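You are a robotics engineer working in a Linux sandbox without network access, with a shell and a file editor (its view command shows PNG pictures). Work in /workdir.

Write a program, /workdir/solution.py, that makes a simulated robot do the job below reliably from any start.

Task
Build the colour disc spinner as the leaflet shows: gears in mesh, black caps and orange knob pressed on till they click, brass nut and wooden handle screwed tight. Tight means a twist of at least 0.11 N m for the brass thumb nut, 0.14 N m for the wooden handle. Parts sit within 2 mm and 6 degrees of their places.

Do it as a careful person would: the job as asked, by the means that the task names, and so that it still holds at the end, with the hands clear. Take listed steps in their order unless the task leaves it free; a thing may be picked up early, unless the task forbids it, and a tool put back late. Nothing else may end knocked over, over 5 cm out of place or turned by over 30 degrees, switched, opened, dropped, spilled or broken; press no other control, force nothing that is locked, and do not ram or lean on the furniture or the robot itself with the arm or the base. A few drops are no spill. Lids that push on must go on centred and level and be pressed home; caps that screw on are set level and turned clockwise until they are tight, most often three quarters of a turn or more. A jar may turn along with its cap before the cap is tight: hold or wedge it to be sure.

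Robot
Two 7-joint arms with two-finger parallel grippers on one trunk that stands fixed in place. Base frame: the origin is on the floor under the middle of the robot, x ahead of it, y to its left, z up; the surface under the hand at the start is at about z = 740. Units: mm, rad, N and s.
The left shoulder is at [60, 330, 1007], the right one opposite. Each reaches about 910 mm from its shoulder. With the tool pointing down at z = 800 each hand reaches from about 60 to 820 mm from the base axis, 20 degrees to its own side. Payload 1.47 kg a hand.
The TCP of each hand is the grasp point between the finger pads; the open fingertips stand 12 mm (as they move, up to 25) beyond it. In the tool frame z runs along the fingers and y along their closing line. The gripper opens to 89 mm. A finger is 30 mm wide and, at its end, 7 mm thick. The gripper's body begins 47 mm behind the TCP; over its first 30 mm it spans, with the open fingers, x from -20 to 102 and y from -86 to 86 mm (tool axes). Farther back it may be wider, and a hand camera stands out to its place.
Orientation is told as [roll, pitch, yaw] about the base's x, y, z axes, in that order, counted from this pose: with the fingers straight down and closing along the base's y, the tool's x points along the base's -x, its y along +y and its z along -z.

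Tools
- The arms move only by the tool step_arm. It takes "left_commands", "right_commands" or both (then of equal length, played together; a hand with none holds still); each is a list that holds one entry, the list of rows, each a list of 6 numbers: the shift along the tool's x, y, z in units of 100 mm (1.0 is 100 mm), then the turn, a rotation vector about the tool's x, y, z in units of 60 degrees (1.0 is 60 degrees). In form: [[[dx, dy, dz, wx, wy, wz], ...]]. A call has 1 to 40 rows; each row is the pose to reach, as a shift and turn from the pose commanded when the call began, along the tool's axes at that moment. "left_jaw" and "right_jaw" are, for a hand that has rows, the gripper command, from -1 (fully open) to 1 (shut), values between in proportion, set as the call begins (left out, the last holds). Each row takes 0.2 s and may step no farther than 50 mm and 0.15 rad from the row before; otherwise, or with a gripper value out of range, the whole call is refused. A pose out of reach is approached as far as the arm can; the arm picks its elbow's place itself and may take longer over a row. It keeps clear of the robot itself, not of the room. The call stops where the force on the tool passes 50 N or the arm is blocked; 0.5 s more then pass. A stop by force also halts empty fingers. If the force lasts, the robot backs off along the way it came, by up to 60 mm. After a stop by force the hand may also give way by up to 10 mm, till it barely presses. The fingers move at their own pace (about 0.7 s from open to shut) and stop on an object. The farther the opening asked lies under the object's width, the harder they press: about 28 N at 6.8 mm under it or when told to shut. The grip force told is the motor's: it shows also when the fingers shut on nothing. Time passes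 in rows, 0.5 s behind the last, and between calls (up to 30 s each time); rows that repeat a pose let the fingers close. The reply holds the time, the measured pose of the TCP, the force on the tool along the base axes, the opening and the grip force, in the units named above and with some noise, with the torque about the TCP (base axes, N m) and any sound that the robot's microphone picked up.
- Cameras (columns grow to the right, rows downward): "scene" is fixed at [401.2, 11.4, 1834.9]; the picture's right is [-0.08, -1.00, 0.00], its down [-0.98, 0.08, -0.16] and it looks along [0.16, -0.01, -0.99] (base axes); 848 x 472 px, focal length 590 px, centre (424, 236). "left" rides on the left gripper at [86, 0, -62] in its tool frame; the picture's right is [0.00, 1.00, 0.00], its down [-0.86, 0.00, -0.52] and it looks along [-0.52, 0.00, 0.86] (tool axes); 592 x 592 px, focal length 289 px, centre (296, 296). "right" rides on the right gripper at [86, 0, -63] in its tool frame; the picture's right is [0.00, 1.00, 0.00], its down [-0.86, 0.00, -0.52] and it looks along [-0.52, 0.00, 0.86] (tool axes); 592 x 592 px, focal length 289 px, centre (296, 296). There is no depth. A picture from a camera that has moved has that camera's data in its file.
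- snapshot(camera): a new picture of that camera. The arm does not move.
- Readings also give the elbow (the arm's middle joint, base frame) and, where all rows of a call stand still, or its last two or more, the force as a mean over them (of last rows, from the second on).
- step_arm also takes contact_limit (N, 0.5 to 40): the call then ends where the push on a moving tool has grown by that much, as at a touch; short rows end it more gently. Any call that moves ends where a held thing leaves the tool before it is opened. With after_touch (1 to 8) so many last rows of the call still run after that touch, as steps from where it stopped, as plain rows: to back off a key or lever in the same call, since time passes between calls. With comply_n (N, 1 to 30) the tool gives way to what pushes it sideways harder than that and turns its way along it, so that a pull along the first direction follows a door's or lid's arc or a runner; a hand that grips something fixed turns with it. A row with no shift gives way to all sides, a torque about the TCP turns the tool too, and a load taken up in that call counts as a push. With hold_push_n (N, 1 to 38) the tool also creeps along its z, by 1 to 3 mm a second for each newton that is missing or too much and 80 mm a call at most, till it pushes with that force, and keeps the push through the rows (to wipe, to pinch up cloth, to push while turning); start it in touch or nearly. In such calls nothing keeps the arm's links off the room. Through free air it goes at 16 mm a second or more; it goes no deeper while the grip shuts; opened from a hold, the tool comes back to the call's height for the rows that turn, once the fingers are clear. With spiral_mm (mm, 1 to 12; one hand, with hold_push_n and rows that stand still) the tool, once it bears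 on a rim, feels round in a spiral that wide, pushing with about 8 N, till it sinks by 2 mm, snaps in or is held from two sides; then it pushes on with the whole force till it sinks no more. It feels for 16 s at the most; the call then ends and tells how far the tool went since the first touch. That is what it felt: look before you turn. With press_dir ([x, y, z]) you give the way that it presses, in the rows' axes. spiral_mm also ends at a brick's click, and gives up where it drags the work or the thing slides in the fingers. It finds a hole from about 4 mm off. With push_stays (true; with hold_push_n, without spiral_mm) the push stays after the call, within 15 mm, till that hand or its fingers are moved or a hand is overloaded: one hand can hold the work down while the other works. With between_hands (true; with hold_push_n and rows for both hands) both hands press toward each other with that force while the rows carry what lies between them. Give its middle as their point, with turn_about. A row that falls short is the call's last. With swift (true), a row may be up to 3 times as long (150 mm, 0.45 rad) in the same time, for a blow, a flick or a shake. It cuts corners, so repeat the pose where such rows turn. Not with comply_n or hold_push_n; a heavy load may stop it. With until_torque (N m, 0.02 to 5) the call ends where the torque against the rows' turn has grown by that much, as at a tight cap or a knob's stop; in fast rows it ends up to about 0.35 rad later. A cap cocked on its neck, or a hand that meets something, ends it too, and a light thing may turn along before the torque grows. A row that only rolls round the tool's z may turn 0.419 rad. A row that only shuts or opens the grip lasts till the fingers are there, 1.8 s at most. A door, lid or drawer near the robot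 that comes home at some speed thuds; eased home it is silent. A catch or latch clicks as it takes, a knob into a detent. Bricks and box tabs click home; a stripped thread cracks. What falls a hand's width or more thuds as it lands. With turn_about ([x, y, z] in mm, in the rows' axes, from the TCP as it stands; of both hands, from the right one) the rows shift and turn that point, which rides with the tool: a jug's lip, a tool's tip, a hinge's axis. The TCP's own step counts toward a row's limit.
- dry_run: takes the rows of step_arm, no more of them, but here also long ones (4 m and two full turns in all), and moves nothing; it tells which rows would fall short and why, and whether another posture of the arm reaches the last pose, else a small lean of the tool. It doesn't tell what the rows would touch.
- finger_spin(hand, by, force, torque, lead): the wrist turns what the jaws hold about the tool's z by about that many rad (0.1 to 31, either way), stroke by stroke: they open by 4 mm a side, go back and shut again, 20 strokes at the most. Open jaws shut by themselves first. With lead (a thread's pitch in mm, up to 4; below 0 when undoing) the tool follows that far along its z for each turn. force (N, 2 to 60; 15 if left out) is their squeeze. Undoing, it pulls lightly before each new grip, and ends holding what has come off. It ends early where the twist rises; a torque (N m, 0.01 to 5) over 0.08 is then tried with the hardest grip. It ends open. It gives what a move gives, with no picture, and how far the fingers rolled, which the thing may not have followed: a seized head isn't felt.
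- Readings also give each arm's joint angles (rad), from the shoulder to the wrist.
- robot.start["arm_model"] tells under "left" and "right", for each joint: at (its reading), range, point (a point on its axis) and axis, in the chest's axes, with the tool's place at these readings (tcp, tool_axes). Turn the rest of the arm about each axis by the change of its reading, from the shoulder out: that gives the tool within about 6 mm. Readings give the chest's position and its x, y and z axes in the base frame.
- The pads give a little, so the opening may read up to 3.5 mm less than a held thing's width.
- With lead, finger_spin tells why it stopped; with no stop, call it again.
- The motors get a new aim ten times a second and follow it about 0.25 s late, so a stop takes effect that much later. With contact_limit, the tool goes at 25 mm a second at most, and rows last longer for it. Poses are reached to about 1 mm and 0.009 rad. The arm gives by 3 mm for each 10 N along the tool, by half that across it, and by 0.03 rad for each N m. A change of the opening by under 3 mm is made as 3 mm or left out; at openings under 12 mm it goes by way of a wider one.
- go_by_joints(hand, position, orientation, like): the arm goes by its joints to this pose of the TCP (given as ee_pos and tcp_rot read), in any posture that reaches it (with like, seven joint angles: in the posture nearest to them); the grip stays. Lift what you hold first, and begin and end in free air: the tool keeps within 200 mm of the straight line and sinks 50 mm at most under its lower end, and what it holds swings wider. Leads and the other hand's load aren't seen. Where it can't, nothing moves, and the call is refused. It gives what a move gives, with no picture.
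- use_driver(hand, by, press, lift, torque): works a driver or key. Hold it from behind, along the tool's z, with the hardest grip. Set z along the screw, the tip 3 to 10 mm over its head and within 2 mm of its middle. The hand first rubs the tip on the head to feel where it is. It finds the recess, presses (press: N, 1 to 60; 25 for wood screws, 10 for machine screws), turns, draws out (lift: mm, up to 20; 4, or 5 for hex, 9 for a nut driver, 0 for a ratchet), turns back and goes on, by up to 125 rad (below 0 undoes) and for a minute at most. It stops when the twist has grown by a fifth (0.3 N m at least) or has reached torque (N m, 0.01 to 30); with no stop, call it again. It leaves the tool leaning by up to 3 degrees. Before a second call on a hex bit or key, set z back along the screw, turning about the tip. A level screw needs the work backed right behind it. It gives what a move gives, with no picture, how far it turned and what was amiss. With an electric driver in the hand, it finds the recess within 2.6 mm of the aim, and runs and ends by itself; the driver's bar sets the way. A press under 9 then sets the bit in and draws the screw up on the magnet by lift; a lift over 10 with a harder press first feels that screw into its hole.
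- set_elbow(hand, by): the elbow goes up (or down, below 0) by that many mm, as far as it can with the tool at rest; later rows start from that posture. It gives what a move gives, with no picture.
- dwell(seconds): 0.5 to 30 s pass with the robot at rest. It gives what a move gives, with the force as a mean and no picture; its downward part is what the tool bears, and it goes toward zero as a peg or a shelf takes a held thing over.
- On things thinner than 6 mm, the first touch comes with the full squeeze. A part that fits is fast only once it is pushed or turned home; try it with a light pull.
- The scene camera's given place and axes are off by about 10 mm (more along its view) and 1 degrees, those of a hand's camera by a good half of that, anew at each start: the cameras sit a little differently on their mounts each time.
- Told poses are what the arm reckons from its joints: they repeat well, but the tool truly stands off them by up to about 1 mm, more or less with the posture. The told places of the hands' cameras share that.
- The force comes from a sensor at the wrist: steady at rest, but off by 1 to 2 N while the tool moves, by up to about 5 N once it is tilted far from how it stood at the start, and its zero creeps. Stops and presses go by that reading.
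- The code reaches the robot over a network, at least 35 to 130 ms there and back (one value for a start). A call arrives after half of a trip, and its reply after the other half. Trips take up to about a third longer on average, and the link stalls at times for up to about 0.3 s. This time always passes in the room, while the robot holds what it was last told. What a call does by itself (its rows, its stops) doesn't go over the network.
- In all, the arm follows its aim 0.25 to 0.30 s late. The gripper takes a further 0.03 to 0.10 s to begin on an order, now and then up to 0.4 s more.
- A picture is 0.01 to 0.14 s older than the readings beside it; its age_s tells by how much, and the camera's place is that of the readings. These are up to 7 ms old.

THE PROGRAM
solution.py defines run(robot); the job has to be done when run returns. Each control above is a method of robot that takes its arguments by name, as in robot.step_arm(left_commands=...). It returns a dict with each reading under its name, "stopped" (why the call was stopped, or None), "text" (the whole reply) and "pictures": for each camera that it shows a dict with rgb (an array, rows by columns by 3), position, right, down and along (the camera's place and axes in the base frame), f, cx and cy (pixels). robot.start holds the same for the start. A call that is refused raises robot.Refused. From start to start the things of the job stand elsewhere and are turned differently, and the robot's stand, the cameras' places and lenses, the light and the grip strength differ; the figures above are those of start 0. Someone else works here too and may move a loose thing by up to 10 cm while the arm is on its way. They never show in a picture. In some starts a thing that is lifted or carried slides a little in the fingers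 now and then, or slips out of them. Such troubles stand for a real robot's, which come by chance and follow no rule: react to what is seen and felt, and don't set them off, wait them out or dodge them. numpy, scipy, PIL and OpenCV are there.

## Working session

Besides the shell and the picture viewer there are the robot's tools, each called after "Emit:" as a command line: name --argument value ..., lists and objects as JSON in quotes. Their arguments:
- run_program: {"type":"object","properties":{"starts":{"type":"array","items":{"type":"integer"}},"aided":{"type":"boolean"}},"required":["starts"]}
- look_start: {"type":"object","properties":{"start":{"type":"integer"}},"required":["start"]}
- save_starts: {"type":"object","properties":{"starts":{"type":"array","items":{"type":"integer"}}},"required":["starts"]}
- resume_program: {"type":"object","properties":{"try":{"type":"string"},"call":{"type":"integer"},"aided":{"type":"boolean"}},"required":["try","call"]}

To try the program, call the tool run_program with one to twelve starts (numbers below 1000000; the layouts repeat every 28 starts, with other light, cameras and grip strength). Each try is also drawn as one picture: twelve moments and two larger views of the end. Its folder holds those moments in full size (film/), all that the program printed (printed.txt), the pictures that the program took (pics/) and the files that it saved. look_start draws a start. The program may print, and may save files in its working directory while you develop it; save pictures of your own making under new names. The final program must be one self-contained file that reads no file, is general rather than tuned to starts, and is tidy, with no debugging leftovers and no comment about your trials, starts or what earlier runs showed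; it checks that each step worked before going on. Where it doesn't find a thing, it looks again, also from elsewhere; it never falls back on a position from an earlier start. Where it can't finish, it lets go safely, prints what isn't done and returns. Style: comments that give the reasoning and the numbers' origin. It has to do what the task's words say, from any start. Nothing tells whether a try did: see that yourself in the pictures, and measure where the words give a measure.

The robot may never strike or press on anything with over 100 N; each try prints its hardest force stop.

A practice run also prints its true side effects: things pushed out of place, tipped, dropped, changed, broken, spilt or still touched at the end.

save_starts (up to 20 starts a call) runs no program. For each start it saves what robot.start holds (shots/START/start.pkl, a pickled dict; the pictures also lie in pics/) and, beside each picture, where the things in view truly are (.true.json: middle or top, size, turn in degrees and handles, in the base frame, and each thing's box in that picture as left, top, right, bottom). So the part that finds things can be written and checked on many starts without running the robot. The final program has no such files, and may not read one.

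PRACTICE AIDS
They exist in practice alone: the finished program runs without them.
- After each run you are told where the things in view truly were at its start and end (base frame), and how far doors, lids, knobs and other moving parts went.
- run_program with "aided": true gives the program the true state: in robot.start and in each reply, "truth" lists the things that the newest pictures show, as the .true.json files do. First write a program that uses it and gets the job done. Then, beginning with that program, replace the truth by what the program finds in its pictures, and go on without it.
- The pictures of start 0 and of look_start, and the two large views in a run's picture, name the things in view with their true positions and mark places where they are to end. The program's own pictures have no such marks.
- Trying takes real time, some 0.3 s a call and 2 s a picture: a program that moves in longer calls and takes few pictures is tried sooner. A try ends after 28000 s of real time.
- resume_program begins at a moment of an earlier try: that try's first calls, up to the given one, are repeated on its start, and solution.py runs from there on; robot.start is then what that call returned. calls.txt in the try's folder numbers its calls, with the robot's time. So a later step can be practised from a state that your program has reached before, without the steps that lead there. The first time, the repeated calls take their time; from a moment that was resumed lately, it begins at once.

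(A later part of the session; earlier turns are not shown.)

```bash
cd /workdir; cat src/10_*.py src/20_*.py src/30_*.py
```

```text
from functools import cache, cached_property

import cv2
import numpy as np
from scipy import ndimage
from scipy.spatial.transform import Rotation

# ---------------------------------------------------------------------------------------------
# Geometry. Lengths are in mm; angles are in rad unless a name or a comment says degrees.
# ---------------------------------------------------------------------------------------------

X, Y, UP = np.eye(3)
DEG = np.pi / 180
TABLE = 740.0


def vec(*numbers):
    return np.array(numbers, float)


def norm(v):
    return np.linalg.norm(v, axis=-1)


def unit(v):
    return v / np.maximum(norm(v), 1e-12)[..., None]


def flat(v):
    return v * vec(1, 1, 0)


def at_height(p, z):
    return vec(p[0], p[1], z)


def heading(angle):
    """The level unit vector(s) at this angle about the vertical."""
    return np.stack([np.cos(angle), np.sin(angle), np.zeros_like(angle)], -1)


def bearing(v):
    return np.arctan2(v[1], v[0])


def wrap(angle, period=2 * np.pi):
    return (angle + period / 2) % period - period / 2


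def grid(spans, step):
    """All points of a grid that reaches spans = (x, y, z) to either side of zero."""
    ticks = [np.arange(-round(s / step), round(s / step) + 1) * step for s in spans]
    return np.stack(np.meshgrid(*ticks), -1).reshape(-1, 3)


def turn(rotation_vector):
    return cv2.Rodrigues(np.asarray(rotation_vector, float))[0]


def turn_vector(R):
    return Rotation.from_matrix(R).as_rotvec()


def angle_between(a, b):
    return np.arccos(np.clip(unit(a) @ unit(b), -1, 1))


def swing(a, b):
    """The rotation vector of the shortest turn that takes direction a to direction b."""
    axis = np.cross(a, b)
    if norm(axis) < 1e-9:
        axis = np.cross(a, X if abs(a[0]) < 0.9 else Y)
    return unit(axis) * angle_between(a, b)


class Pose:
    """A frame: its origin p and its axes, the columns of R."""

    def __init__(self, p, R=np.eye(3)):
        self.p, self.R = np.array(p, float), np.array(R, float)

    def __matmul__(self, other):
        if isinstance(other, Pose):
            return Pose(self @ other.p, self.R @ other.R)
        return np.asarray(other, float) @ self.R.T + self.p

    def inverse(self):
        return Pose(-self.p @ self.R, self.R.T)

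    def local(self, points):
        return (points - self.p) @ self.R

    def shifted(self, shift):
        return Pose(self.p + shift, self.R)

    def turned(self, rotation_vector, about=None):
        Q, about = turn(rotation_vector), self.p if about is None else about
        return Pose(about + Q @ (self.p - about), Q @ self.R)

    @property
    def axis(self):
        return self.R[:, 2]

    @property
    def yaw(self):
        return bearing(self.R[:, 0])

    @property
    def tilt(self):
        return angle_between(self.axis, UP)


# ---------------------------------------------------------------------------------------------
# The gripper's shape and the hand cameras
# ---------------------------------------------------------------------------------------------

WIDE = 88.8                      # the full opening
DOWN = np.diag([-1.0, 1.0, -1.0])  # tool axes at roll = pitch = yaw = 0
LOOK = 31.05 * DEG               # the camera's line of sight leans this far toward the fingers
MOUNT = Pose([86, 0, -62.5], np.array([[0, -np.cos(LOOK), -np.sin(LOOK)], [1, 0, 0],
                                       [0, -np.sin(LOOK), np.cos(LOOK)]]))


def pad_end(gap):
    """How far the pads reach beyond the TCP. Each finger swings on 55 mm links, which gives the
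    stated 12 mm (open) to 25 mm (nearly shut); the metal stands 0.8 mm beyond the pad."""
    return -30.67 + np.sqrt(55 ** 2 - (gap / 2 - 8.8) ** 2)


class Box:
    def __init__(self, low, high):
        self.low, self.high = np.minimum(low, high), np.maximum(low, high)

    def hides(self, eye, points):
        ray = points - eye + 1e-9
        a, b = (self.low - eye) / ray, (self.high - eye) / ray
        return np.maximum(np.minimum(a, b).max(-1), 0) < np.minimum(np.maximum(a, b).min(-1), 1)

    def distance(self, points):
        """Distance to the box, below 0 inside it."""
        d = np.maximum(self.low - points, points - self.high)
        return norm(np.maximum(d, 0)) + np.minimum(d.max(-1), 0)


class Drum:
    """An upright cylinder of radius r from z0 to z1, with its axis at (x, 0)."""

    def __init__(self, r, z0, z1, x=0.0):
        self.r, self.z0, self.z1, self.x = r, z0, z1, x

    def hides(self, eye, points, skin=0.15):
        ray, e = points - eye + 1e-9, eye[:2] - (self.x, 0)
        a, b = (ray[:, :2] ** 2).sum(1), ray[:, :2] @ e
        root = np.sqrt(np.maximum(b * b - a * (e @ e - (self.r - skin) ** 2), 0))
        s, t = (self.z0 + skin - eye[2]) / ray[:, 2], (self.z1 - skin - eye[2]) / ray[:, 2]
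        enter = np.maximum(np.maximum((-b - root) / a, np.minimum(s, t)), 0)
        return enter < np.minimum(np.minimum((-b + root) / a, np.maximum(s, t)), 1)

    def distance(self, points):
        d = np.stack([np.hypot(points[..., 0] - self.x, points[..., 1]) - self.r,
                      np.maximum(self.z0 - points[..., 2], points[..., 2] - self.z1)], -1)
        return norm(np.maximum(d, 0)) + np.minimum(d.max(-1), 0)


def gripper_boxes(gap):
    """The gripper in its own frame, as one stack of boxes: fingertip, finger and links of each
    side, then the body."""
    end, y = pad_end(gap) + 0.8, gap / 2
    side = np.array([[(-16, y, end), (16, y + 7.5, end - 16)],
                     [(-16, y, end - 16), (16, y + 14, end - 36)],
                     [(-18, y, end - 36), (18, y + 26, end - 56)],
                     [(-18, min(y, 10), end - 50), (18, y + 42, -47)]])
    corners = np.r_[side, side * (1, -1, 1), [[(-38, -50, -47), (38, 50, -160)]]]
    return Box(corners[:, 0], corners[:, 1])


class View:
    """One picture of a hand's camera, with the tool's pose and opening when it was taken."""

    def __init__(self, picture, tool, gap, mount, gains=1.0):
        self.rgb = cv2.GaussianBlur(np.asarray(picture["rgb"], np.float32), (0, 0), 0.7)
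        burnt = np.clip((self.rgb.min(2, keepdims=True) - 225) / 25, 0, 1)  # white has no cast
        self.rgb *= gains + (1 - gains) * burnt
        self.f, self.centre = picture["f"], vec(picture["cx"], picture["cy"]) - 0.5
        self.tool, self.gap, self.camera = tool, gap, tool @ mount
        self.gripper, self.tints = gripper_boxes(gap), {}

    def project(self, points):
        c = self.camera.local(points)
        return c[..., :2] / np.maximum(c[..., 2:], 1.0) * self.f + self.centre

    def rays(self, pixels):
        d = (np.asarray(pixels, float) - self.centre) / self.f
        return np.concatenate([d, np.ones_like(d[..., :1])], -1) @ self.camera.R.T

    def ground(self, pixels, z):
        """Where the pixels' rays meet the level plane at height z."""
        ray = self.rays(pixels)
        return self.camera.p + ray * ((z - self.camera.p[2]) / np.minimum(ray[..., 2:], -1e-3))

    def sample(self, pixels, image=None):
        image = self.rgb if image is None else image
        spots = np.asarray(pixels, np.float32).reshape(-1, 2)
        count = len(spots)
        spots = np.resize(spots, (count // 512 + 1, 512, 2))    # remap wants them as a picture
        out = cv2.remap(image, spots, None, cv2.INTER_LINEAR, borderMode=cv2.BORDER_REPLICATE)
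        return out.reshape((-1,) + image.shape[2:])[:count].reshape(pixels.shape[:-1]
                                                                    + image.shape[2:])

    def sees(self, points, margin=0.8):
        """Which points are in the picture and not behind the gripper."""
        ok = (np.abs(self.project(points) - self.centre) < self.centre - 4).all(-1)
        eye, local = self.tool.local(self.camera.p), self.tool.local(points)
        boxes = Box(self.gripper.low - margin, self.gripper.high + margin)
        return ok & ~boxes.hides(eye, local[:, None]).any(1)

    def across(self, points, tangents):
        """The pixels of edge points, the edges' normals in the picture, and how many pixels the
        points go along these normals per mm of shift in the room."""
        pixels = self.project(points)
        along = self.project(points + 0.01 * tangents) - pixels
        normals = unit(along[:, ::-1] * (1, -1))
        c = self.camera.local(points)
        slope = np.c_[normals, -(normals * c[:, :2]).sum(1) / c[:, 2]] * self.f / c[:, 2:]
        return pixels, normals, slope @ self.camera.R.T

    def find_edges(self, pixels, normals, reach, brighter=False):
        """Looks along the normals for the colour step nearest to each pixel, up to reach pixels
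        off. Gives its offset and its steepness (grey levels a pixel; 0 where there is none).
        With brighter, only steps from dark to bright count."""
        s = np.arange(-np.ceil(reach) - 1.5, np.ceil(reach) + 1.6, 0.5)
        line = self.sample(pixels[:, None] + normals[:, None] * s[:, None])
        step, s = line[:, 2:] - line[:, :-2], s[1:-1]
        slope = np.maximum(step.mean(-1), 0) if brighter else norm(step) / np.sqrt(3)
        middle = slope[:, 2:-2]
        peak = (middle >= slope[:, 1:-3]) & (middle >= slope[:, 3:-1])
        worth = peak * np.sqrt(middle) * np.exp(-0.5 * (s[2:-2] / reach) ** 2)
        rows, k = np.arange(len(pixels)), worth.argmax(1) + 2
        top = slope[rows, k]
        around = np.maximum(slope[rows[:, None], k[:, None] + np.arange(-2, 3)]
                            - 0.6 * top[:, None], 1e-6)
        offset = s[k] + around @ np.arange(-1, 1.1, 0.5) / around.sum(1)
        return offset, top * (worth.max(1) > 0)

    @cached_property
    def open_pixels(self):
        """1 for the pixels that show the room, 0 for those that show the gripper."""
        size = len(self.rgb)
        pixels = np.stack(np.meshgrid(*[np.arange(1.5, size, 4)] * 2), -1).reshape(-1, 2)
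        seen = self.sees(self.camera.p + 300 * self.rays(pixels), 1.5).reshape(size // 4, -1)
        return cv2.resize(seen.astype(np.float32), (size, size))

    @cached_property
    def edge_maps(self):
        return edge_maps(self.rgb).astype(np.float16)

    def indices(self, points, shifts):
        """The numbers of the pixels that show these points, one row for each shift of them."""
        c, s = np.float32(self.camera.local(points)).T, np.float32(shifts @ self.camera.R).T
        scale, size = np.float32(self.f) / np.maximum(c[2] + s[2, :, None], 1), len(self.rgb)
        u, v = (np.clip((c[i] + s[i, :, None]) * scale + np.float32(self.centre[i] + 0.5),
                        0, size - 1).astype(np.int32) for i in (0, 1))
        return v * size + u

    def edge_support(self, points, tangents, shifts):
        """For each shift of these edge points, the sum of the edge maps under them."""
        normals = self.across(points, tangents)[1]
        channel = np.rint(np.arctan2(normals[:, 1], normals[:, 0]) * 8 / np.pi).astype(int) % 8
        return self.edge_maps.take(self.indices(points, shifts) * 8 + channel).sum(1, dtype=np.float32)

    def tint(self, colours):
        if repr(colours) not in self.tints:
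            self.tints[repr(colours)] = likeness(self.rgb, colours)
        return self.tints[repr(colours)]


def clearness(slope):
    """0 for the steepness of a picture's grain (under 1.5 grey levels a pixel), 1 for an edge."""
    return np.clip((slope - 1.5) / 5, 0, 1)


def edge_maps(image):
    """For each pixel and each of 8 directions: whether an edge with that normal runs within
    about 1.5 pixels. Clutter, which has edges of all directions, counts for little."""
    gx, gy = (cv2.Sobel(image, cv2.CV_32F, *d, scale=1 / 8).reshape(*image.shape[:2], -1)
              for d in ((1, 0), (0, 1)))
    a, b = (gx * gx - gy * gy).mean(2), 2 * (gx * gy).mean(2)
    power, square = np.hypot(a, b) + 1e-6, np.ones((3, 3), np.uint8)
    ridge = clearness(np.sqrt(power)) * (power > 0.6 * cv2.dilate(power, square))
    maps = [ridge * np.maximum((a * float(np.cos(t)) + b * float(np.sin(t))) / power, 0) ** 2
            for t in np.arange(8) * np.pi / 4]
    maps = np.stack([cv2.GaussianBlur(cv2.dilate(m, square), (0, 0), 0.8) for m in maps], -1)
    return maps - 0.7 * maps.mean(-1, keepdims=True)


def likeness(rgb, colours):
    """1 for pixels within one of these colour ranges, falling to 0 beyond them. A range is one of
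    hue (degrees) and saturation or, with None for the hue, one of greys, by their brightness
    relative to the picture's median."""
    hue, saturation, value = cv2.split(cv2.cvtColor(np.float32(rgb), cv2.COLOR_RGB2HSV))

    def within(x, bounds, fade):
        return np.clip(1 - np.maximum(bounds[0] - x, x - bounds[1]) / fade, 0, 1)

    return np.float32(np.max([
        within(wrap(hue - np.mean(hues), 360) + np.mean(hues), hues, 6) * within(saturation, span, 0.2)
        if hues else within(saturation, (0, 0.1), 0.35) * within(value / np.median(value), span, 0.3)
        for hues, span in colours], 0))


def white_balance(pictures):
    """Gains that undo a camera's colour cast: they give the table top, which fills most of these
    pictures, the ratio of red, green and blue that it has on average over many cameras."""
    rgb = np.float32(np.vstack([p["rgb"][::4, ::4] for p in pictures]))
    wood = rgb[(likeness(rgb, [((20, 32), (0.35, 0.55))]) > 0.5) & (rgb.max(2) < 250)]
    return np.float32(vec(1.35, 1, 0.72) / np.median(wood / wood[:, 1:2], 0))


def finger_edges(gap):
    """Straight edges of the dark fingers that stand against the room in the hand's own picture,
    in the tool frame: points, tangents and the directions away from the finger."""
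    end, y = pad_end(gap), gap / 2
    lines = [((-14.92, y, end - 30), (-14.92, y, end - 7), (-1, -1, 0), 24),    # pad, far side
             ((-8, y, end - 0.05), (8, y, end - 0.05), (0, -1, 1), 16),         # pad, end
             ((14, y + 3, end + 0.51), (14, y + 5.3, end + 0.51), (1, 0, 1), 6),   # metal, end
             ((16, y + 6.61, end - 13), (16, y + 6.61, end - 6), (1, 1, 0), 10)]   # metal, outside
    if gap < 50:                 # the camera then looks at the finger's outer face instead
        lines.pop()
    rows = [np.r_[np.add(a, np.subtract(b, a) * t), unit(np.subtract(b, a)), out]
            for a, b, out, count in lines for t in np.linspace(0, 1, count)]
    both = np.r_[rows, rows * np.tile([1, -1, 1], 3)]
    return both[:, :3], both[:, 3:6], both[:, 6:]


def calibrate(series):
    """Finds where a hand's camera really sits from its pictures of its own fingers. The told
    mount can be off by over 10 mm. Errors that remain vanish at the fingertips, where it counts.
    series: lists of (picture, tool, opening), each of one opening; its pictures are averaged to
    even out the room."""
    views = []
    for shots in series:
        same = [(p, g) for p, _, g in shots]
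        picture = dict(same[0][0], rgb=np.mean([p["rgb"] for p, _ in same], 0))
        views.append(View(picture, Pose([0, 0, 0]), np.mean([g for _, g in same]), MOUNT))

    def outward(view):
        points, tangents, out = finger_edges(view.gap)
        pixels, normals, slope = view.across(points, tangents)
        sign = np.sign((slope * out).sum(1))[:, None]
        return points, pixels, normals * sign, slope * sign

    best = np.zeros(3)
    for span, step in ((24, 1.5), (1.5, 0.5)):        # coarse to fine over the camera's place
        shifts = best + grid([span] * 3, step)
        score = 0
        for view in views:
            points, _, normals, _ = outward(view)
            points, normals = points[::3], normals[::3] * step * 1.3
            grey = cv2.GaussianBlur(np.log(view.rgb.mean(2) + 20), (0, 0), step)
            pixels = view.project(points - shifts[:, None])
            rise = view.sample(pixels + normals, grey) - view.sample(pixels - normals, grey)
            score = score + np.minimum(rise, 0.5).sum(1)
        best = shifts[np.argmax(score)]
    # Unknowns: shift, turn, and how far blur makes the bright side creep over an edge (pixels).
    mount, x = MOUNT.shifted(best), np.zeros(7)
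    stiffness = np.diag(1 / vec(10, 10, 10, 0.006, 0.006, 0.006, 0.2) ** 2)
    for reach in (3, 2, 2, 1.5, 1.5):
        H, g = stiffness.copy(), -stiffness @ x
        for view in views:
            view.camera = mount
            points, pixels, normals, slope = outward(view)
            offset, strength = view.find_edges(pixels, normals, reach, brighter=True)
            offset -= x[6]
            J = np.c_[-slope, -np.cross(points - mount.p, slope), np.ones(len(points))]
            w = (strength > 3) / (0.4 ** 2 + (offset / reach * 1.5) ** 2)
            H, g = H + J.T @ (J * w[:, None]), g + J.T @ (w * offset)
        d = np.linalg.solve(H, g)
        mount, x = mount.shifted(d[:3]).turned(d[3:6]), x + d
    return mount


# ---------------------------------------------------------------------------------------------
# The kit's shapes, and fitting their edges to pictures
# ---------------------------------------------------------------------------------------------

def circle(r, z, x=0.0, spacing=1.6):
    """Points and tangents (rows of 6) along a level circle."""
    a = np.linspace(0, 2 * np.pi, int(np.clip(2 * np.pi * r / spacing, 20, 120)), endpoint=False)
    return np.c_[r * heading(a) + vec(x, 0, z), heading(a + np.pi / 2)]


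def line(a, b, spacing=1.6):
    """Points and tangents along a straight edge, short of its corners."""
    a, b = np.array(a, float), np.array(b, float)
    count = max(1, int(norm(b - a) / spacing))
    t = (np.arange(count)[:, None] + 1) / (count + 1)
    return np.c_[a + (b - a) * t, np.tile(unit(b - a), (count, 1))]


def rectangle(x, y, z, spacing=1.6):
    corners = [(x, y, z), (-x, y, z), (-x, -y, z), (x, -y, z)]
    return np.vstack([line(corners[i - 1], corners[i], spacing) for i in range(4)])


def teeth(count, z, flank, phase=0.0):
    """The outline of a gear's face. flank: (radius, half width) from a tooth's root to its tip;
    one tooth points along x (plus phase)."""
    root, half = flank[0]
    one = [line((r0, s * w0, z), (r1, s * w1, z), 1.3)
           for (r0, w0), (r1, w1) in zip(flank, flank[1:]) for s in (1, -1)]
    a = np.pi / count
    one.append(np.r_[np.hypot(root, half) * heading(a) + z * UP, heading(a + np.pi / 2)][None])
    one = np.vstack(one).reshape(-1, 2, 3)
    return np.vstack([(one @ turn(UP * (phase + 2 * a * k)).T).reshape(-1, 6)
                      for k in range(count)])


class Shape:
    """A rigid part in its own frame: z up as it sits in the spinner, the origin in the middle of
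    its underside. drums give outlines that depend on the line of sight; blocks only hide; a
    rounded rim shows only where it is the outline, on the side away from the eye."""

    def __init__(self, drums, creases, blocks=(), rim=np.zeros((0, 6))):
        self.drums, self.creases, self.solids = drums, np.vstack(creases), [*drums, *blocks]
        self.rim = rim
        self.hull = np.vstack([self.creases] + [circle(d.r, z, d.x) for d in self.solids if isinstance(d, Drum)
                                                for z in (d.z0, d.z1)])[:, :3]

    def edges(self, pose, view, others=()):
        """The edge points and tangents, in the room, that this view shows. others: (shape, pose)
        of things that may stand in front."""
        eye = pose.local(view.camera.p)
        rows = [self.creases, self.rim[(self.rim[:, :2] * (eye - self.rim[:, :3])[:, :2]).sum(1) < 0]]
        for d in self.drums:
            away = np.hypot(eye[0] - d.x, eye[1])
            if away > d.r:
                for s in (1, -1):
                    a = np.arctan2(eye[1], eye[0] - d.x) + s * np.arccos(d.r / away)
                    foot = d.r * heading(a) + vec(d.x, 0, 0)
                    rows.append(line(foot + d.z0 * UP, foot + d.z1 * UP,
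                                     1.6 * norm(eye) / max(away, 0.2 * norm(eye))))
        rows = np.vstack(rows)
        rows = rows[~self.hides(eye, rows[:, :3])]
        points, tangents = pose @ rows[:, :3], rows[:, 3:] @ pose.R.T
        ok = view.sees(points)
        for shape, place in others:
            ok &= ~shape.hides(place.local(view.camera.p), place.local(points))
        return points[ok], tangents[ok]

    def hides(self, eye, points):
        return np.any([solid.hides(eye, points) for solid in self.solids], 0)

    def distance(self, points):
        return np.min([solid.distance(points) for solid in self.solids], 0)


class Group:
    """Several shapes that are fitted as one. members: (shape, pose within the group)."""

    def __init__(self, members):
        self.members = members

    def edges(self, pose, view, others=()):
        placed = [(shape, pose @ place) for shape, place in self.members]
        edges = [shape.edges(place, view, [*placed[:i], *placed[i + 1:], *others])
                 for i, (shape, place) in enumerate(placed)]
        return tuple(np.vstack(rows) for rows in zip(*edges))


class Fit:
    """A fitted pose. score is the share of the shape's edges that the pictures bear out, weakest
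    that share on its worst side: the corner of a board can pass for half of a part, no more."""

    def __init__(self, pose, spokes=np.zeros((0, 3)), quality=np.zeros(0)):
        self.pose, self.score = pose, quality.sum() / (len(quality) + 10)
        sides = unit(flat(spokes)) @ heading(np.arange(8) * np.pi / 4).T > 0.6
        self.weakest = ((quality @ sides + 5 * self.score) / (sides.sum(0) + 5)).min()


def fit(shape, pose, views, spread, reaches=(3, 2, 1.5, 1), slack=0.5, others=(), frame=np.eye(3),
        pivot=vec(0, 0, 0)):
    """Moves a shape till its edges lie on those in the pictures (robust Gauss-Newton).
    spread: how far the pose may be off, as 3 shifts and 3 turns about the shape's point pivot,
    along the axes of frame. slack: by how many pixels each picture may be off as a whole."""
    stiffness = 1 / np.r_[spread, np.full(2 * len(views), slack)] ** 2
    x = np.zeros(len(stiffness))
    for reach in (*reaches, None):
        rows, offsets, strengths, spokes = [], [], [], []
        for i, view in enumerate(views):
            points, tangents = shape.edges(pose, view, others)
            if len(points) < 5:
                continue
            pixels, normals, slope = view.across(points, tangents)
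            offset, strength = view.find_edges(pixels + x[6 + 2 * i:8 + 2 * i], normals, reach or 1.5)
            J = np.zeros((len(points), len(x)))
            J[:, :6] = np.c_[slope @ frame, np.cross(points - pose @ pivot, slope) @ frame]
            J[:, 6 + 2 * i:8 + 2 * i] = normals
            rows.append(J), offsets.append(offset), strengths.append(strength)
            spokes.append(points - pose @ pivot)
        if not rows:
            return Fit(pose)
        J, offset = np.vstack(rows), np.concatenate(offsets)
        clear = clearness(np.concatenate(strengths))
        if reach is None:
            return Fit(pose, np.vstack(spokes), clear * np.exp(-(offset / 0.9) ** 2))
        d = np.zeros(len(x))
        for scale in (reach, reach / 2, reach / 3):
            # Neighbouring points err alike, so each counts as if it were good to a pixel only.
            w = clear / (1 + ((offset - J @ d) / scale) ** 2) ** 2
            d = np.linalg.solve(J.T @ (J * w[:, None]) + np.diag(stiffness),
                                J.T @ (w * offset) - stiffness * x)
        x += d
        pose = pose.turned(frame @ d[3:6], pose @ pivot).shifted(frame @ d[:3])


CELLS = grid((11, 11, 0), 1)[:, :2]


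def paint(shape, pose, shifts, views, colours, others=()):
    """For each shift of a shape: how well these colours fill its outline, and end there."""
    low, high = shape.hull.min(0), shape.hull.max(0)
    middle, cell = pose @ ((low + high) / 2), (high - low).max() / 15
    total, count = np.zeros(len(shifts)), 0.1
    for view in views:
        eye = view.camera.p
        points = middle + cell * CELLS @ np.linalg.svd([middle - eye])[2][1:]
        inside = shape.hides(pose.local(eye), pose.local(2 * points - eye))
        near = cv2.dilate(np.uint8(inside).reshape(23, 23), np.ones((5, 5), np.uint8)).ravel() > 0
        points, inside = points[near], inside[near]
        seen = view.sample(view.project(points), view.open_pixels) > 0.5
        for other, place in others:       # they hide a cell if they hide what is well in front of it
            seen &= ~other.hides(place.local(eye), place.local(points + unit(eye - points) * 6 * cell))
        if (seen & inside).any() and (seen & ~inside).any():
            points, inside, weight = points[seen], inside[seen], seen.mean()
            shares = np.where(inside, 1 / inside.sum(), -1 / (~inside).sum())
            total += weight * (view.tint(colours).take(view.indices(points, shifts)) @ shares)
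            count += weight
    return total / count


def search(shape, starts, shifts, views, keep=3, others=(), colours=None):
    """Tries each start pose at each shift against the pictures' edge maps and, if given, the
    colours. Gives the keep best poses (one for each start at most), for fit to go on from."""
    found = []
    for pose in starts:
        score, count = np.zeros(len(shifts)), 10
        for view in views:
            points, tangents = shape.edges(pose, view, others)
            stride = len(points) // 90 + 1
            if len(points) >= 5:
                score += view.edge_support(points[::stride], tangents[::stride], shifts)
                count += len(points[::stride])
        score /= count
        if colours:
            score += paint(shape, pose, shifts, views, colours, others)
        found.append((score.max(), pose.shifted(shifts[score.argmax()])))
    return [pose for _, pose in sorted(found, key=lambda f: -f[0])[:keep]]
```

```bash
cd /workdir; cat src/35_*.py src/40_*.py src/50_*.py
```

```text
class Kind:
    """A kind of thing. Sizes were measured in close pictures; radii are as they appear there,
    about 0.15 mm under the true ones.
    colours:   the ranges that its paint shows (see likeness).
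    footprint: half length, half width and corner radius of its outline from above.
    grip:      width of the section that the pads take, and from where to where it runs along z.
    period:    the turn about z after which it fits its place again; 0 if it is round.
    tilts:     the tilts (degrees) at which it rests on a flat top.
    props:     more tilts that it may have where an edge props it up."""

    def __init__(self, name, shape, height, colours, footprint, grip=(0, 0, 0), period=0.0,
                 tilts=(0,), props=(), bore=0.0):
        self.name, self.shape, self.height, self.middle = name, shape, height, UP * height / 2
        self.colours, self.footprint, self.period, self.tilts = colours, footprint, period, tilts
        self.props, (self.grip_width, self.grip_from, self.grip_to) = props, grip
        self.bore = bore              # radius of a hole that is open at the underside alone


NEUTRAL, WOOD, BLUE = (None, (0, 9)), ((18, 50), (0.38, 1)), ((205, 240), (0.2, 1))


def tube(name, height, colour):
    creases = [circle(r, z) for r in (9.87, 5.0) for z in (0, height)]
    return Kind(name, Shape([Drum(9.87, 0, height)], creases), height, [colour], (10, 10, 10),
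                (20, 0, height), tilts=(0, 90), props=(30, 60))


def plug(name, r, height, bevel, bore, colour, footprint):
    """A round part with a hole below and a bevelled top."""
    creases = [circle(r, 0), circle(bore, 0), circle(r - bevel, height)]
    shape = Shape([Drum(r, 0, height - bevel)], creases, [Drum(r - bevel, 1, height)],
                  circle(r, height - bevel))
    return Kind(name, shape, height, [colour], footprint, (round(2 * r), 0, height - bevel),
                tilts=(0, 90, 180), props=(40, 70, 110, 140), bore=bore)


def slab(name, x, y, height, colours, corner=0.0, blocks=()):
    shape = Shape([], [rectangle(x, y, height, 6)], [Box(vec(-x, -y, 0), vec(x, y, height - 0.3)), *blocks])
    return Kind(name, shape, height, colours, (x, y, corner))


# The gears have module 3: a tooth's flank runs from 3.75 mm inside the pitch circle (1.5 mm of
# radius a tooth) to 2.5 mm outside it. The 12-tooth wheels have a gap on their x axis.
SMALL_FLANK = [(14.15, 1.9), (18, 1.9), (20.5, 0.7)]
CRANK = 34.0                     # the crank pin stands this far out on the red gear's x axis
WHITE = tube("short white spacer", 10, (None, (0.75, 9)))
GREY = tube("tall grey spacer", 20, (None, (0, 1.1)))
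CAP = plug("black cap", 8.8, 14, 1.5, 3.05, (None, (0, 0.6)), (9, 9, 9))
KNOB = plug("orange knob", 7.85, 30, 1.8, 3.1, ((22, 30), (0.64, 1)), (15, 8, 2))
NUT = plug("brass nut", 12.8, 15, 2.0, 3.0, ((39, 52), (0.6, 1)), (13, 13, 13))
HANDLE = plug("wooden handle", 12.86, 75, 5.8, 4.05, ((31, 36), (0.38, 0.55)), (37, 13.5, 4))
YELLOW = Kind("yellow double gear", Shape(
    [Drum(9.85, 20, 30)],
    [circle(9.85, 30), circle(4.95, 30), teeth(24, 8, [(32.2, 2.75), (36, 1.87), (38.5, 0.8)]),
     teeth(12, 20, SMALL_FLANK, np.pi / 12)],
    [Drum(36, 0, 8), Drum(18, 8, 20)]),
    30, [((39, 56), (0.65, 1))], (36, 36, 36), (20, 20, 30), np.pi / 6, props=(12, 24))
RED = Kind("red crank gear", Shape(
    [Drum(11.85, 8, 20), Drum(2.9, 8, 21, CRANK)],
    [circle(11.85, 20), circle(4.95, 20), teeth(30, 8, [(41.2, 2.65), (45, 1.8), (47.5, 0.7)])],
    [Drum(45, 0, 8)]),
    20, [((-6, 9), (0.45, 1))], (45, 45, 45), (24, 8, 20), np.pi / 15, props=(10, 20))
GREEN = Kind("green pinion", Shape(
    [Drum(12.8, 8, 47.5)],
    [circle(12.8, 47.5), circle(5.1, 62), rectangle(7.87, 7.87, 62), circle(5.1, 0),
     teeth(12, 8, SMALL_FLANK, np.pi / 12), teeth(12, 0, SMALL_FLANK, np.pi / 12)],
    [Drum(18, 0, 8), Box(vec(-7.7, -7.7, 40), vec(7.7, 7.7, 61.8))]),
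    62, [((95, 140), (0.35, 1))], (18, 18, 18), (26, 8, 47.5), np.pi / 6, (0, 100.5), (20, 75, 90, 115))
DISC = Kind("rainbow disc", Shape(
    [Drum(16, 3, 13.6)], [circle(16, 13.6), circle(53.9, 3), rectangle(8.27, 8.27, 13.6)],
    [Drum(55, 0, 3)]),
    14, [((90, 320), (0.3, 1))], (54, 54, 54), (32, 3, 13.6), np.pi / 2, props=(8, 16))

# A gear turned by a tooth looks the same but for its second wheel, its square or its crank pin:
# the turn from tooth to tooth, and how many of these it takes till all is the same again.
TWINS = {YELLOW: (np.pi / 12, 2), GREEN: (np.pi / 6, 3), RED: (np.pi / 15, 30)}

# In the order in which they are sought: a large part can hold a patch that passes for a small one.
KIT = [RED, DISC, YELLOW, GREEN, HANDLE, KNOB, NUT, CAP, CAP, GREY, WHITE, WHITE]

# The base's x runs from the stud to the long axle. Heights are over its underside.
PLATE = 22.0
STUD, AXLE1, AXLE2, AXLE3 = -122.0, -35.0, 28.0, 82.0
SHOULDER = {AXLE1: 63.0, AXLE2: 63.0, AXLE3: 95.0}      # where 10 mm of steel narrows to 6 mm
TOP = {STUD: 35.0, AXLE1: 72.5, AXLE2: 72.5, AXLE3: 106.0}
BASE = Kind("base", Shape(
    [Drum(3.87, PLATE, TOP[STUD] - 1, STUD)]
    + [Drum(4.85, PLATE, z, x) for x, z in SHOULDER.items()]
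    + [Drum(2.82, z, TOP[x] - 1.5, x) for x, z in SHOULDER.items()],
    [rectangle(144.3, 59.4, PLATE, 5)] + [circle(4.85, z, x) for x, z in SHOULDER.items()],
    [Box(vec(-143, -58, 0), vec(143, 58, PLATE - 0.5))]),
    PLATE, [BLUE], (145, 60, 0))

# What else stands on the table. The cloth in the tray rises to 61 mm. The leaflet is a 420 mm
# wide roof whose printed side leans back by 20 degrees; it is sought by the strip along its foot.
BOARD = slab("board", 115, 110, 16, [((36, 60), (0.15, 0.36))])
TRAY = slab("tray", 149, 99, 25, [NEUTRAL, BLUE], 12, [Box(vec(-135, -80, 25), vec(135, 80, 62))])
SHIRT = slab("shirt", 165, 109, 10, [((22, 34), (0.62, 1))])
LEAFLET = Kind("leaflet", Shape(
    [], [line((-210, 0, 0), (210, 0, 0), 6)] + [line((x, 0, 0), (x, 150, 0), 6) for x in (-210, 210)],
    [Box(vec(-210, 0, -0.3), vec(210, 282, -180))]), 0, [NEUTRAL], (210, 30, 0))
LEAFLET_FACE = Pose([0, -30, 0], turn(X * 70 * DEG))


# ---------------------------------------------------------------------------------------------
# Finding things
# ---------------------------------------------------------------------------------------------

class Plan:
    """The pictures redrawn from straight above, on the level plane at height z."""

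    def __init__(self, views, middle, spans, step):
        self.step, self.layers = step, []
        x, y = (np.arange(-s, s + step, step) for s in spans)
        self.points = middle + np.stack(np.meshgrid(x, y, 0), -1)[:, :, 0]
        for view in views:
            pixels = view.project(self.points)
            self.layers.append((view, np.float32(pixels), view.sample(pixels, view.open_pixels)))
        self.cover = sum(seen for _, _, seen in self.layers) + 0.2
        self.edges = sum(edge_maps(view.sample(pixels)) * cv2.erode(seen, None)[..., None]
                         for view, pixels, seen in self.layers) / self.cover[..., None]
        # The grey floor beyond the table looks like the tray or the leaflet, so leave it out.
        wood = cv2.erode(np.uint8(self.tint([WOOD]) > 0.4), np.ones((5, 5), np.uint8))
        self.on_table = np.zeros_like(wood)
        if wood.any():
            cv2.fillConvexPoly(self.on_table, cv2.convexHull(cv2.findNonZero(wood)), 1)

    def tint(self, colours):
        return sum(view.sample(pixels, view.tint(colours)) * seen
                   for view, pixels, seen in self.layers) / self.cover

    def spots(self, kind, count):
        """The likeliest places and yaws for a kind: its colour fills the footprint and ends
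        there, and edges run along the footprint's rim."""
        tint = self.tint(kind.colours) * self.on_table
        a, b, corner = kind.footprint
        reach = int((np.hypot(a, b) + 8) / self.step) + 2
        cells = grid((reach, reach, 0), 1).reshape(2 * reach + 1, -1, 3) * self.step
        turns = 1 if a == corner else int(np.pi * np.hypot(a, b) / (2.5 * self.step))
        yaws, scores = np.arange(turns) * np.pi / turns, []
        core = Box(vec(corner - a, corner - b, -1e3), vec(a - corner, b - corner, 1e3))
        for yaw in yaws:
            d = core.distance(cells @ turn(UP * yaw)) - corner
            inside, outside, rim = d < -1, (d > 2) & (d < 10), np.abs(d + 0.01) < self.step / 2
            score = cv2.filter2D(tint, -1, inside / inside.sum() - outside / outside.sum())
            channel = np.rint(np.arctan2(*np.gradient(d)) * 8 / np.pi) % 8
            for k in range(8):
                share = (rim & (channel == k)) / rim.sum()
                if share.sum() > 0.04:
                    score += cv2.filter2D(self.edges[..., k], -1, share)
            scores.append(score)
        best, yaw = np.max(scores, 0), yaws[np.argmax(scores, 0)]
        peaks = (best == ndimage.maximum_filter(best, int(2 * b / self.step) | 1)) & (self.on_table > 0)
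        order = np.argsort(-best[peaks])[:count]
        return list(zip(self.points[peaks][order], yaw[peaks][order]))


class Thing:
    """Something on the table or on the base, where it was last seen."""

    def __init__(self, kind, pose, score=1.0, propped=False):
        self.kind, self.pose, self.score, self.propped = kind, pose, score, propped
        self.mounted = False

    @property
    def middle(self):
        return self.pose @ self.kind.middle

    def distance(self, points):
        return self.kind.shape.distance(self.pose.local(points))

    def outside(self, spot):
        """How far a spot lies outside the thing as seen from above; below 0 inside it."""
        if self.kind.grip_width or self.kind is LEAFLET:
            return self.distance(at_height(spot, TABLE) + np.arange(0, 40, 1.5)[:, None] * UP).min()
        return (np.abs(self.pose.local(spot)[:2]) - self.kind.footprint[:2]).max()


def in_front(things, centre, reach=150):
    """(shape, pose) of the things near enough to a place to hide a part there."""
    return [(t.kind.shape, t.pose) for t in things if t.distance(centre) < reach]


def find_flat(kind, plan, views, others):
    """Finds a large thing that stands flat on the table, or None."""
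    for spot, yaw in plan.spots(kind, 6):
        if kind is LEAFLET and abs(np.sin(yaw)) < 0.7:              # it is set up to be read
            continue
        if all(t.distance(at_height(spot, TABLE + 5)) > 20 for t in others):
            quarters = range(0, 4, 1 if kind is BOARD else 2)       # its outline leaves these open
            poses = [Pose(at_height(spot, TABLE), turn(UP * (yaw + k * np.pi / 2))) for k in quarters]
            return max((settle(kind, p @ LEAFLET_FACE if kind is LEAFLET else p, views, 10)
                        for p in poses), key=lambda t: t.score)
    return None


def settle(kind, pose, views, reach, others=()):
    """Fits a thing that can only slide and turn on the table, up to reach mm off this pose."""
    starts = [pose.turned(UP * a) for a in np.arange(-reach, reach + 1, 2.5) / 200]
    pose = search(kind.shape, starts, grid((reach, reach, 0), 1.5), views, 1, others)[0]
    result = fit(kind.shape, pose, views, [3, 3, 0.01, 1e-4, 1e-4, 0.05], others=others,
                 slack=0.5 if len(views) > 1 else 0.1)
    return Thing(kind, result.pose, result.score)


def tilted_poses(kind, tilt, along=None):
    """Axes with this tilt, so closely spaced that one of them is within about 2 mm of any other.
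    along: the heading of the part's axis, either way, if that is known."""
    size = max(kind.height / 2, kind.footprint[0])
    count = max(1, round(2 * np.pi * np.sin(tilt) * size / 4))
    spins = np.linspace(0, kind.period, 4 if kind is DISC else 3, False) if kind.period else [0]
    return [turn(heading(azimuth + np.pi / 2) * tilt) @ turn(UP * spin)
            for azimuth in np.arange(count) * 2 * np.pi / count for spin in spins
            if along is None or count == 1 or abs(wrap(azimuth - along, np.pi)) < 20 * DEG]


def refine(kind, pose, views, others, propped):
    """Fits a loose part that is within about 3 mm of this pose. On a flat top it can only slide,
    turn and roll."""
    roll = 0.15 if pose.tilt > 1 else 0.015
    spread = [3, 3, 3, 0.15, 0.15, 0.15] if propped else [3, 3, 0.4, roll, 0.015, 0.15]
    zoom = 280 / min(norm(v.camera.p - pose.p) for v in views)      # pixels a mm
    result = fit(kind.shape, pose, views, spread, (3 * zoom, 2 * zoom, 2, 1.5, 1), others=others, pivot=kind.middle,
                 frame=turn(UP * bearing(pose.axis)), slack=0.5 if len(views) > 1 else 0.1)
    edges = (result.score + result.weakest) / 2
    fill = paint(kind.shape, result.pose, np.zeros((1, 3)), views, kind.colours, others)[0]
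    return Thing(kind, result.pose, (edges + fill) / 2 - 0.03 * propped, propped)


def untwin(kind, pose, views, others):
    """Of the turns of a gear that fit its teeth, the one that also fits the rest of it. Where the
    pictures don't tell, it stays as it is."""
    pitch, count = TWINS.get(kind, (0, 1))
    poses = [pose.turned(pose.axis * k * pitch) for k in range(count)]
    scores = [fit(kind.shape, p, views, np.ones(6), (), others=others).score for p in poses]
    return poses[np.argmax(scores)] if max(scores) > scores[0] + 0.005 else pose


def locate(kind, spot, views, things, along=None):
    """The best pose of a loose part near a spot, of all the ways in which it can lie there."""
    views = sorted((v for v in views if v.sees(spot[None], -5)[0]),
                   key=lambda v: norm(v.camera.p - spot))[:4]
    if not views:
        return Thing(kind, Pose(spot), 0.0)
    size = max(kind.height / 2, kind.footprint[0])
    others, shifts = in_front(things, spot, size + 30), grid([18 if kind.height > 25 else 10] * 2 + [0], 2)
    tops = [t for t in things if t.kind in (BOARD, BASE, SHIRT) and t.outside(spot) < 15]
    levels = [t.pose.p[2] + t.kind.height for t in tops] + [TABLE] * all(
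        t.kind is SHIRT or t.outside(spot) > -15 for t in tops)
    ways = [(tilt, level, False) for tilt in kind.tilts for level in levels]
    if any(abs(t.outside(spot)) < size + 5 for t in things):
        ways += [(tilt, min(levels) + rise, True) for tilt in kind.props for rise in (0, 5)]
    found = []
    for tilt, level, propped in ways:
        starts = [Pose(at_height(spot - R @ kind.middle, level - (kind.shape.hull @ R[2]).min()), R)
                  for R in tilted_poses(kind, tilt * DEG, along)]
        for pose in search(kind.shape, starts, shifts, views, 2, others, kind.colours):
            part = refine(kind, pose, views, others, propped)
            # It can neither stick in another thing nor hang in the air beside its support.
            sunk = -min([0] + [t.distance(part.pose @ kind.shape.hull).min() for t in things
                               if t.kind is not SHIRT and t.distance(spot) < 2 * size])
            afloat = level > TABLE + 6 and min(t.outside(part.middle) for t in tops) > 2
            part.score -= 0.04 * max(sunk - 2, 0) + 0.2 * afloat
            found.append(part)
    return max(found, key=lambda t: t.score)


LIKELY, FOUND = 0.36, 0.42       # parts score from 0.42 up, look-alikes under 0.4


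def find_parts(kinds, views, things, middle, spans):
    """Seeks loose parts of these kinds in an area, leaving out what is already known."""
    plan, found = Plan(views, at_height(middle, TABLE + 18), spans, 2), []
    for kind in dict.fromkeys(kinds):
        known, tried = things + found, []
        spots = [(spot, yaw) for spot, yaw in plan.spots(kind, 60)
                 if all(t.outside(spot) > 1 for t in known if t.kind not in (BOARD, SHIRT, BASE))]
        for spot, yaw in spots[:8]:
            part = locate(kind, spot, views, known, yaw if kind is HANDLE else None)
            twins = [t for t in tried if norm(t.middle - part.middle) < 12]
            if all(t.score < part.score for t in twins):
                tried = [t for t in tried if t not in twins] + [part]
            if sum(t.score > FOUND + 0.1 for t in tried) >= kinds.count(kind):
                break
        tried.sort(key=lambda t: -t.score)
        found += [t for t in tried[:kinds.count(kind)] if t.score > LIKELY]
    return found


def find_flat_things(kinds, views, known):
    """The base and the other large things on the table, as far as the pictures show them."""
    high, low = (Plan(views, vec(600, 0, TABLE + z), (400, 840), 4) for z in (20, 2))
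    things = []
    for kind in kinds:
        thing = find_flat(kind, low if kind in (LEAFLET, SHIRT) else high, views, known + things)
        if thing and thing.score > (0.15 if kind is SHIRT else 0.3):    # the shirt's edges are soft
            things.append(thing)
    return things


# ---------------------------------------------------------------------------------------------
# Moving a hand
# ---------------------------------------------------------------------------------------------

class Trouble(Exception):
    """A step did not work out; the message says what was seen or felt."""


def attitude(yaw, lean=0.0):
    """Tool axes with the fingers down. At yaw 0 the camera is on the robot's side of the hand;
    lean swings the fingers toward the heading yaw, which lowers the camera (below 0: raises it)."""
    return turn(UP * yaw) @ turn(-Y * lean) @ DOWN


def swing_and_yaw(R):
    """Splits tool axes into a yaw and, after it, the shortest swing away from straight down."""
    lean = swing(-UP, R[:, 2])
    return lean, bearing((turn(-lean) @ R @ DOWN)[:, 0])


class Link:
    """The robot, and its newest readings."""

    def __init__(self, robot):
        self.robot, self.readings, self.snaps = robot, robot.start, 0

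    def call(self, name, **arguments):
        try:
            reply = getattr(self.robot, name)(**arguments)
        except self.robot.Refused as refusal:
            raise Trouble(f"{name} was refused: {refusal}") from refusal
        if "left_ee_pos" in reply:
            self.readings = reply
        self.snaps += sum("snap" in line or "click" in line
                          for line in reply["text"].splitlines() if line.startswith("heard"))
        return reply


class Hand:
    def __init__(self, link, name):
        self.link, self.name, self.side = link, name, 1 if name == "left" else -1
        self.shoulder = vec(60, 330 * self.side, 1007)
        self.mount, self.gains = MOUNT, 1.0
        self.part, self.hold = None, None             # what it carries, and how
        # Rows count from the commanded pose, and the arm settles some 0.3 mm off that, anew at
        # each move. So the commanded pose is tracked (aim), and readings only nudge it.
        self.aim, self.doubt = self.pose, 1.0

    def reading(self, key):
        return np.array(self.link.readings[f"{self.name}_{key}"], float)

    @property
    def pose(self):
        return Pose(self.reading("ee_pos"),
                    Rotation.from_euler("xyz", self.reading("tcp_rot")).as_matrix() @ DOWN)

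    @property
    def gap(self):
        return float(self.reading("finger_gap"))

    @property
    def force(self):
        return self.reading("contact_force")

    def rows(self, poses):
        R = self.aim.R
        return {f"{self.name}_commands": [[
            np.r_[self.aim.local(q.p) / 100, turn_vector(R.T @ q.R) / (60 * DEG)].tolist()
            for q in poses]]}

    def play(self, poses, gap=None, **options):
        """One step_arm call through these poses. Gives why it was stopped, or None."""
        if gap is not None:
            options[f"{self.name}_jaw"] = float(np.clip(1 - 2 * gap / WIDE, -1, 1))
        stopped = self.link.call("step_arm", **self.rows(poses), **options)["stopped"]
        goal, reached = poses[-1], self.pose
        off, askew = reached.p - goal.p, turn_vector(reached.R @ goal.R.T)
        if stopped or "hold_push_n" in options:
            self.aim, self.doubt = reached, 1.0
        elif "out of reach" in self.link.readings["text"] and (norm(off) > 2 or norm(askew) > DEG):
            self.aim, self.doubt, stopped = reached, 1.0, "out of reach"
        elif norm(goal.p - self.aim.p) > 1:
            self.doubt += (norm(goal.p - self.aim.p) / 150) ** 2 + 0.02
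            gain = self.doubt / (self.doubt + 1)
            self.aim, self.doubt = goal.shifted(gain * off).turned(gain * askew), gain
        else:
            self.aim = goal
        return stopped

    def azimuth(self, p):
        return bearing(p - self.shoulder)

    def strain(self, pose):
        """How far the wrist is from the shoulder at this pose (the arm gives 649 mm), and how far
        the last joint is turned (it ends at 175 degrees, where the camera faces the shoulder).
        The wrist's middle lies 247 mm behind the TCP and 76 mm off the tool's axis."""
        x, y, z = (pose.p - self.shoulder) @ pose.R
        return np.hypot(z - 247, np.hypot(x, y) - 76), abs(np.arctan2(y, x))

    def reaches(self, pose):
        """The elbow's place shifts the last joint by up to 20 degrees, less with the arm stretched."""
        stretch, roll = self.strain(pose)
        return stretch < 641 and roll < (165 if stretch > 600 else 155) * DEG

    def path(self, start, goal, step=48.0, wrist=None):
        """Poses on the straight line. The last joint can't pass the yaw at which the camera faces
        the shoulder, so given that joint's angle at the start (wrist), the yaw goes the way round
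        that stays within its range; otherwise it goes the shorter way."""
        (lean0, yaw0), (lean1, yaw1) = swing_and_yaw(start.R), swing_and_yaw(goal.R)
        if wrist is None:
            yaw1 = yaw0 + wrap(yaw1 - yaw0)
        else:
            near = self.azimuth(start.p) + np.pi + self.side * wrist
            middle = self.azimuth(goal.p) + np.pi
            yaw0, yaw1 = near + wrap(yaw0 - near), middle + wrap(yaw1 - middle)
        count = int(np.ceil(max(norm(goal.p - start.p) / step, 1,
                                np.hypot(yaw1 - yaw0, norm(lean1 - lean0)) / 0.1,)))
        return [Pose(start.p + (goal.p - start.p) * t,
                     turn(lean0 + (lean1 - lean0) * t) @ attitude(yaw0 + (yaw1 - yaw0) * t))
                for t in np.arange(1, count + 1) / count]

    def follow(self, poses, gap=None, **options):
        """Plays a path of any length, in calls that each turn by less than half a turn."""
        while poses:
            count = 1
            while (count < min(len(poses), 40)
                   and norm(turn_vector(self.aim.R.T @ poses[count].R)) < 2.6):
                count += 1
            stopped = self.play(poses[:count], gap, **options)
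            if stopped:
                return stopped
            poses = poses[count:]
        return None

    def move(self, goal, gap=None, step=48.0, **options):
        return self.follow(self.path(self.aim, goal, step), gap, **options)

    def shift(self, by, gap=None, step=48.0, **options):
        return self.move(self.aim.shifted(by), gap, step, **options)

    def set_gap(self, gap):
        self.play([self.aim], gap)

    def shoot(self):
        picture = self.link.call("snapshot", camera=self.name)["pictures"][self.name]
        return picture, self.pose, self.gap

    def look(self):
        return View(*self.shoot(), self.mount, self.gains)

    def spin(self, **arguments):
        stopped = self.link.call("finger_spin", hand=self.name, **arguments)["stopped"]
        self.aim, self.doubt = self.pose, 1.0
        return stopped or ""
```

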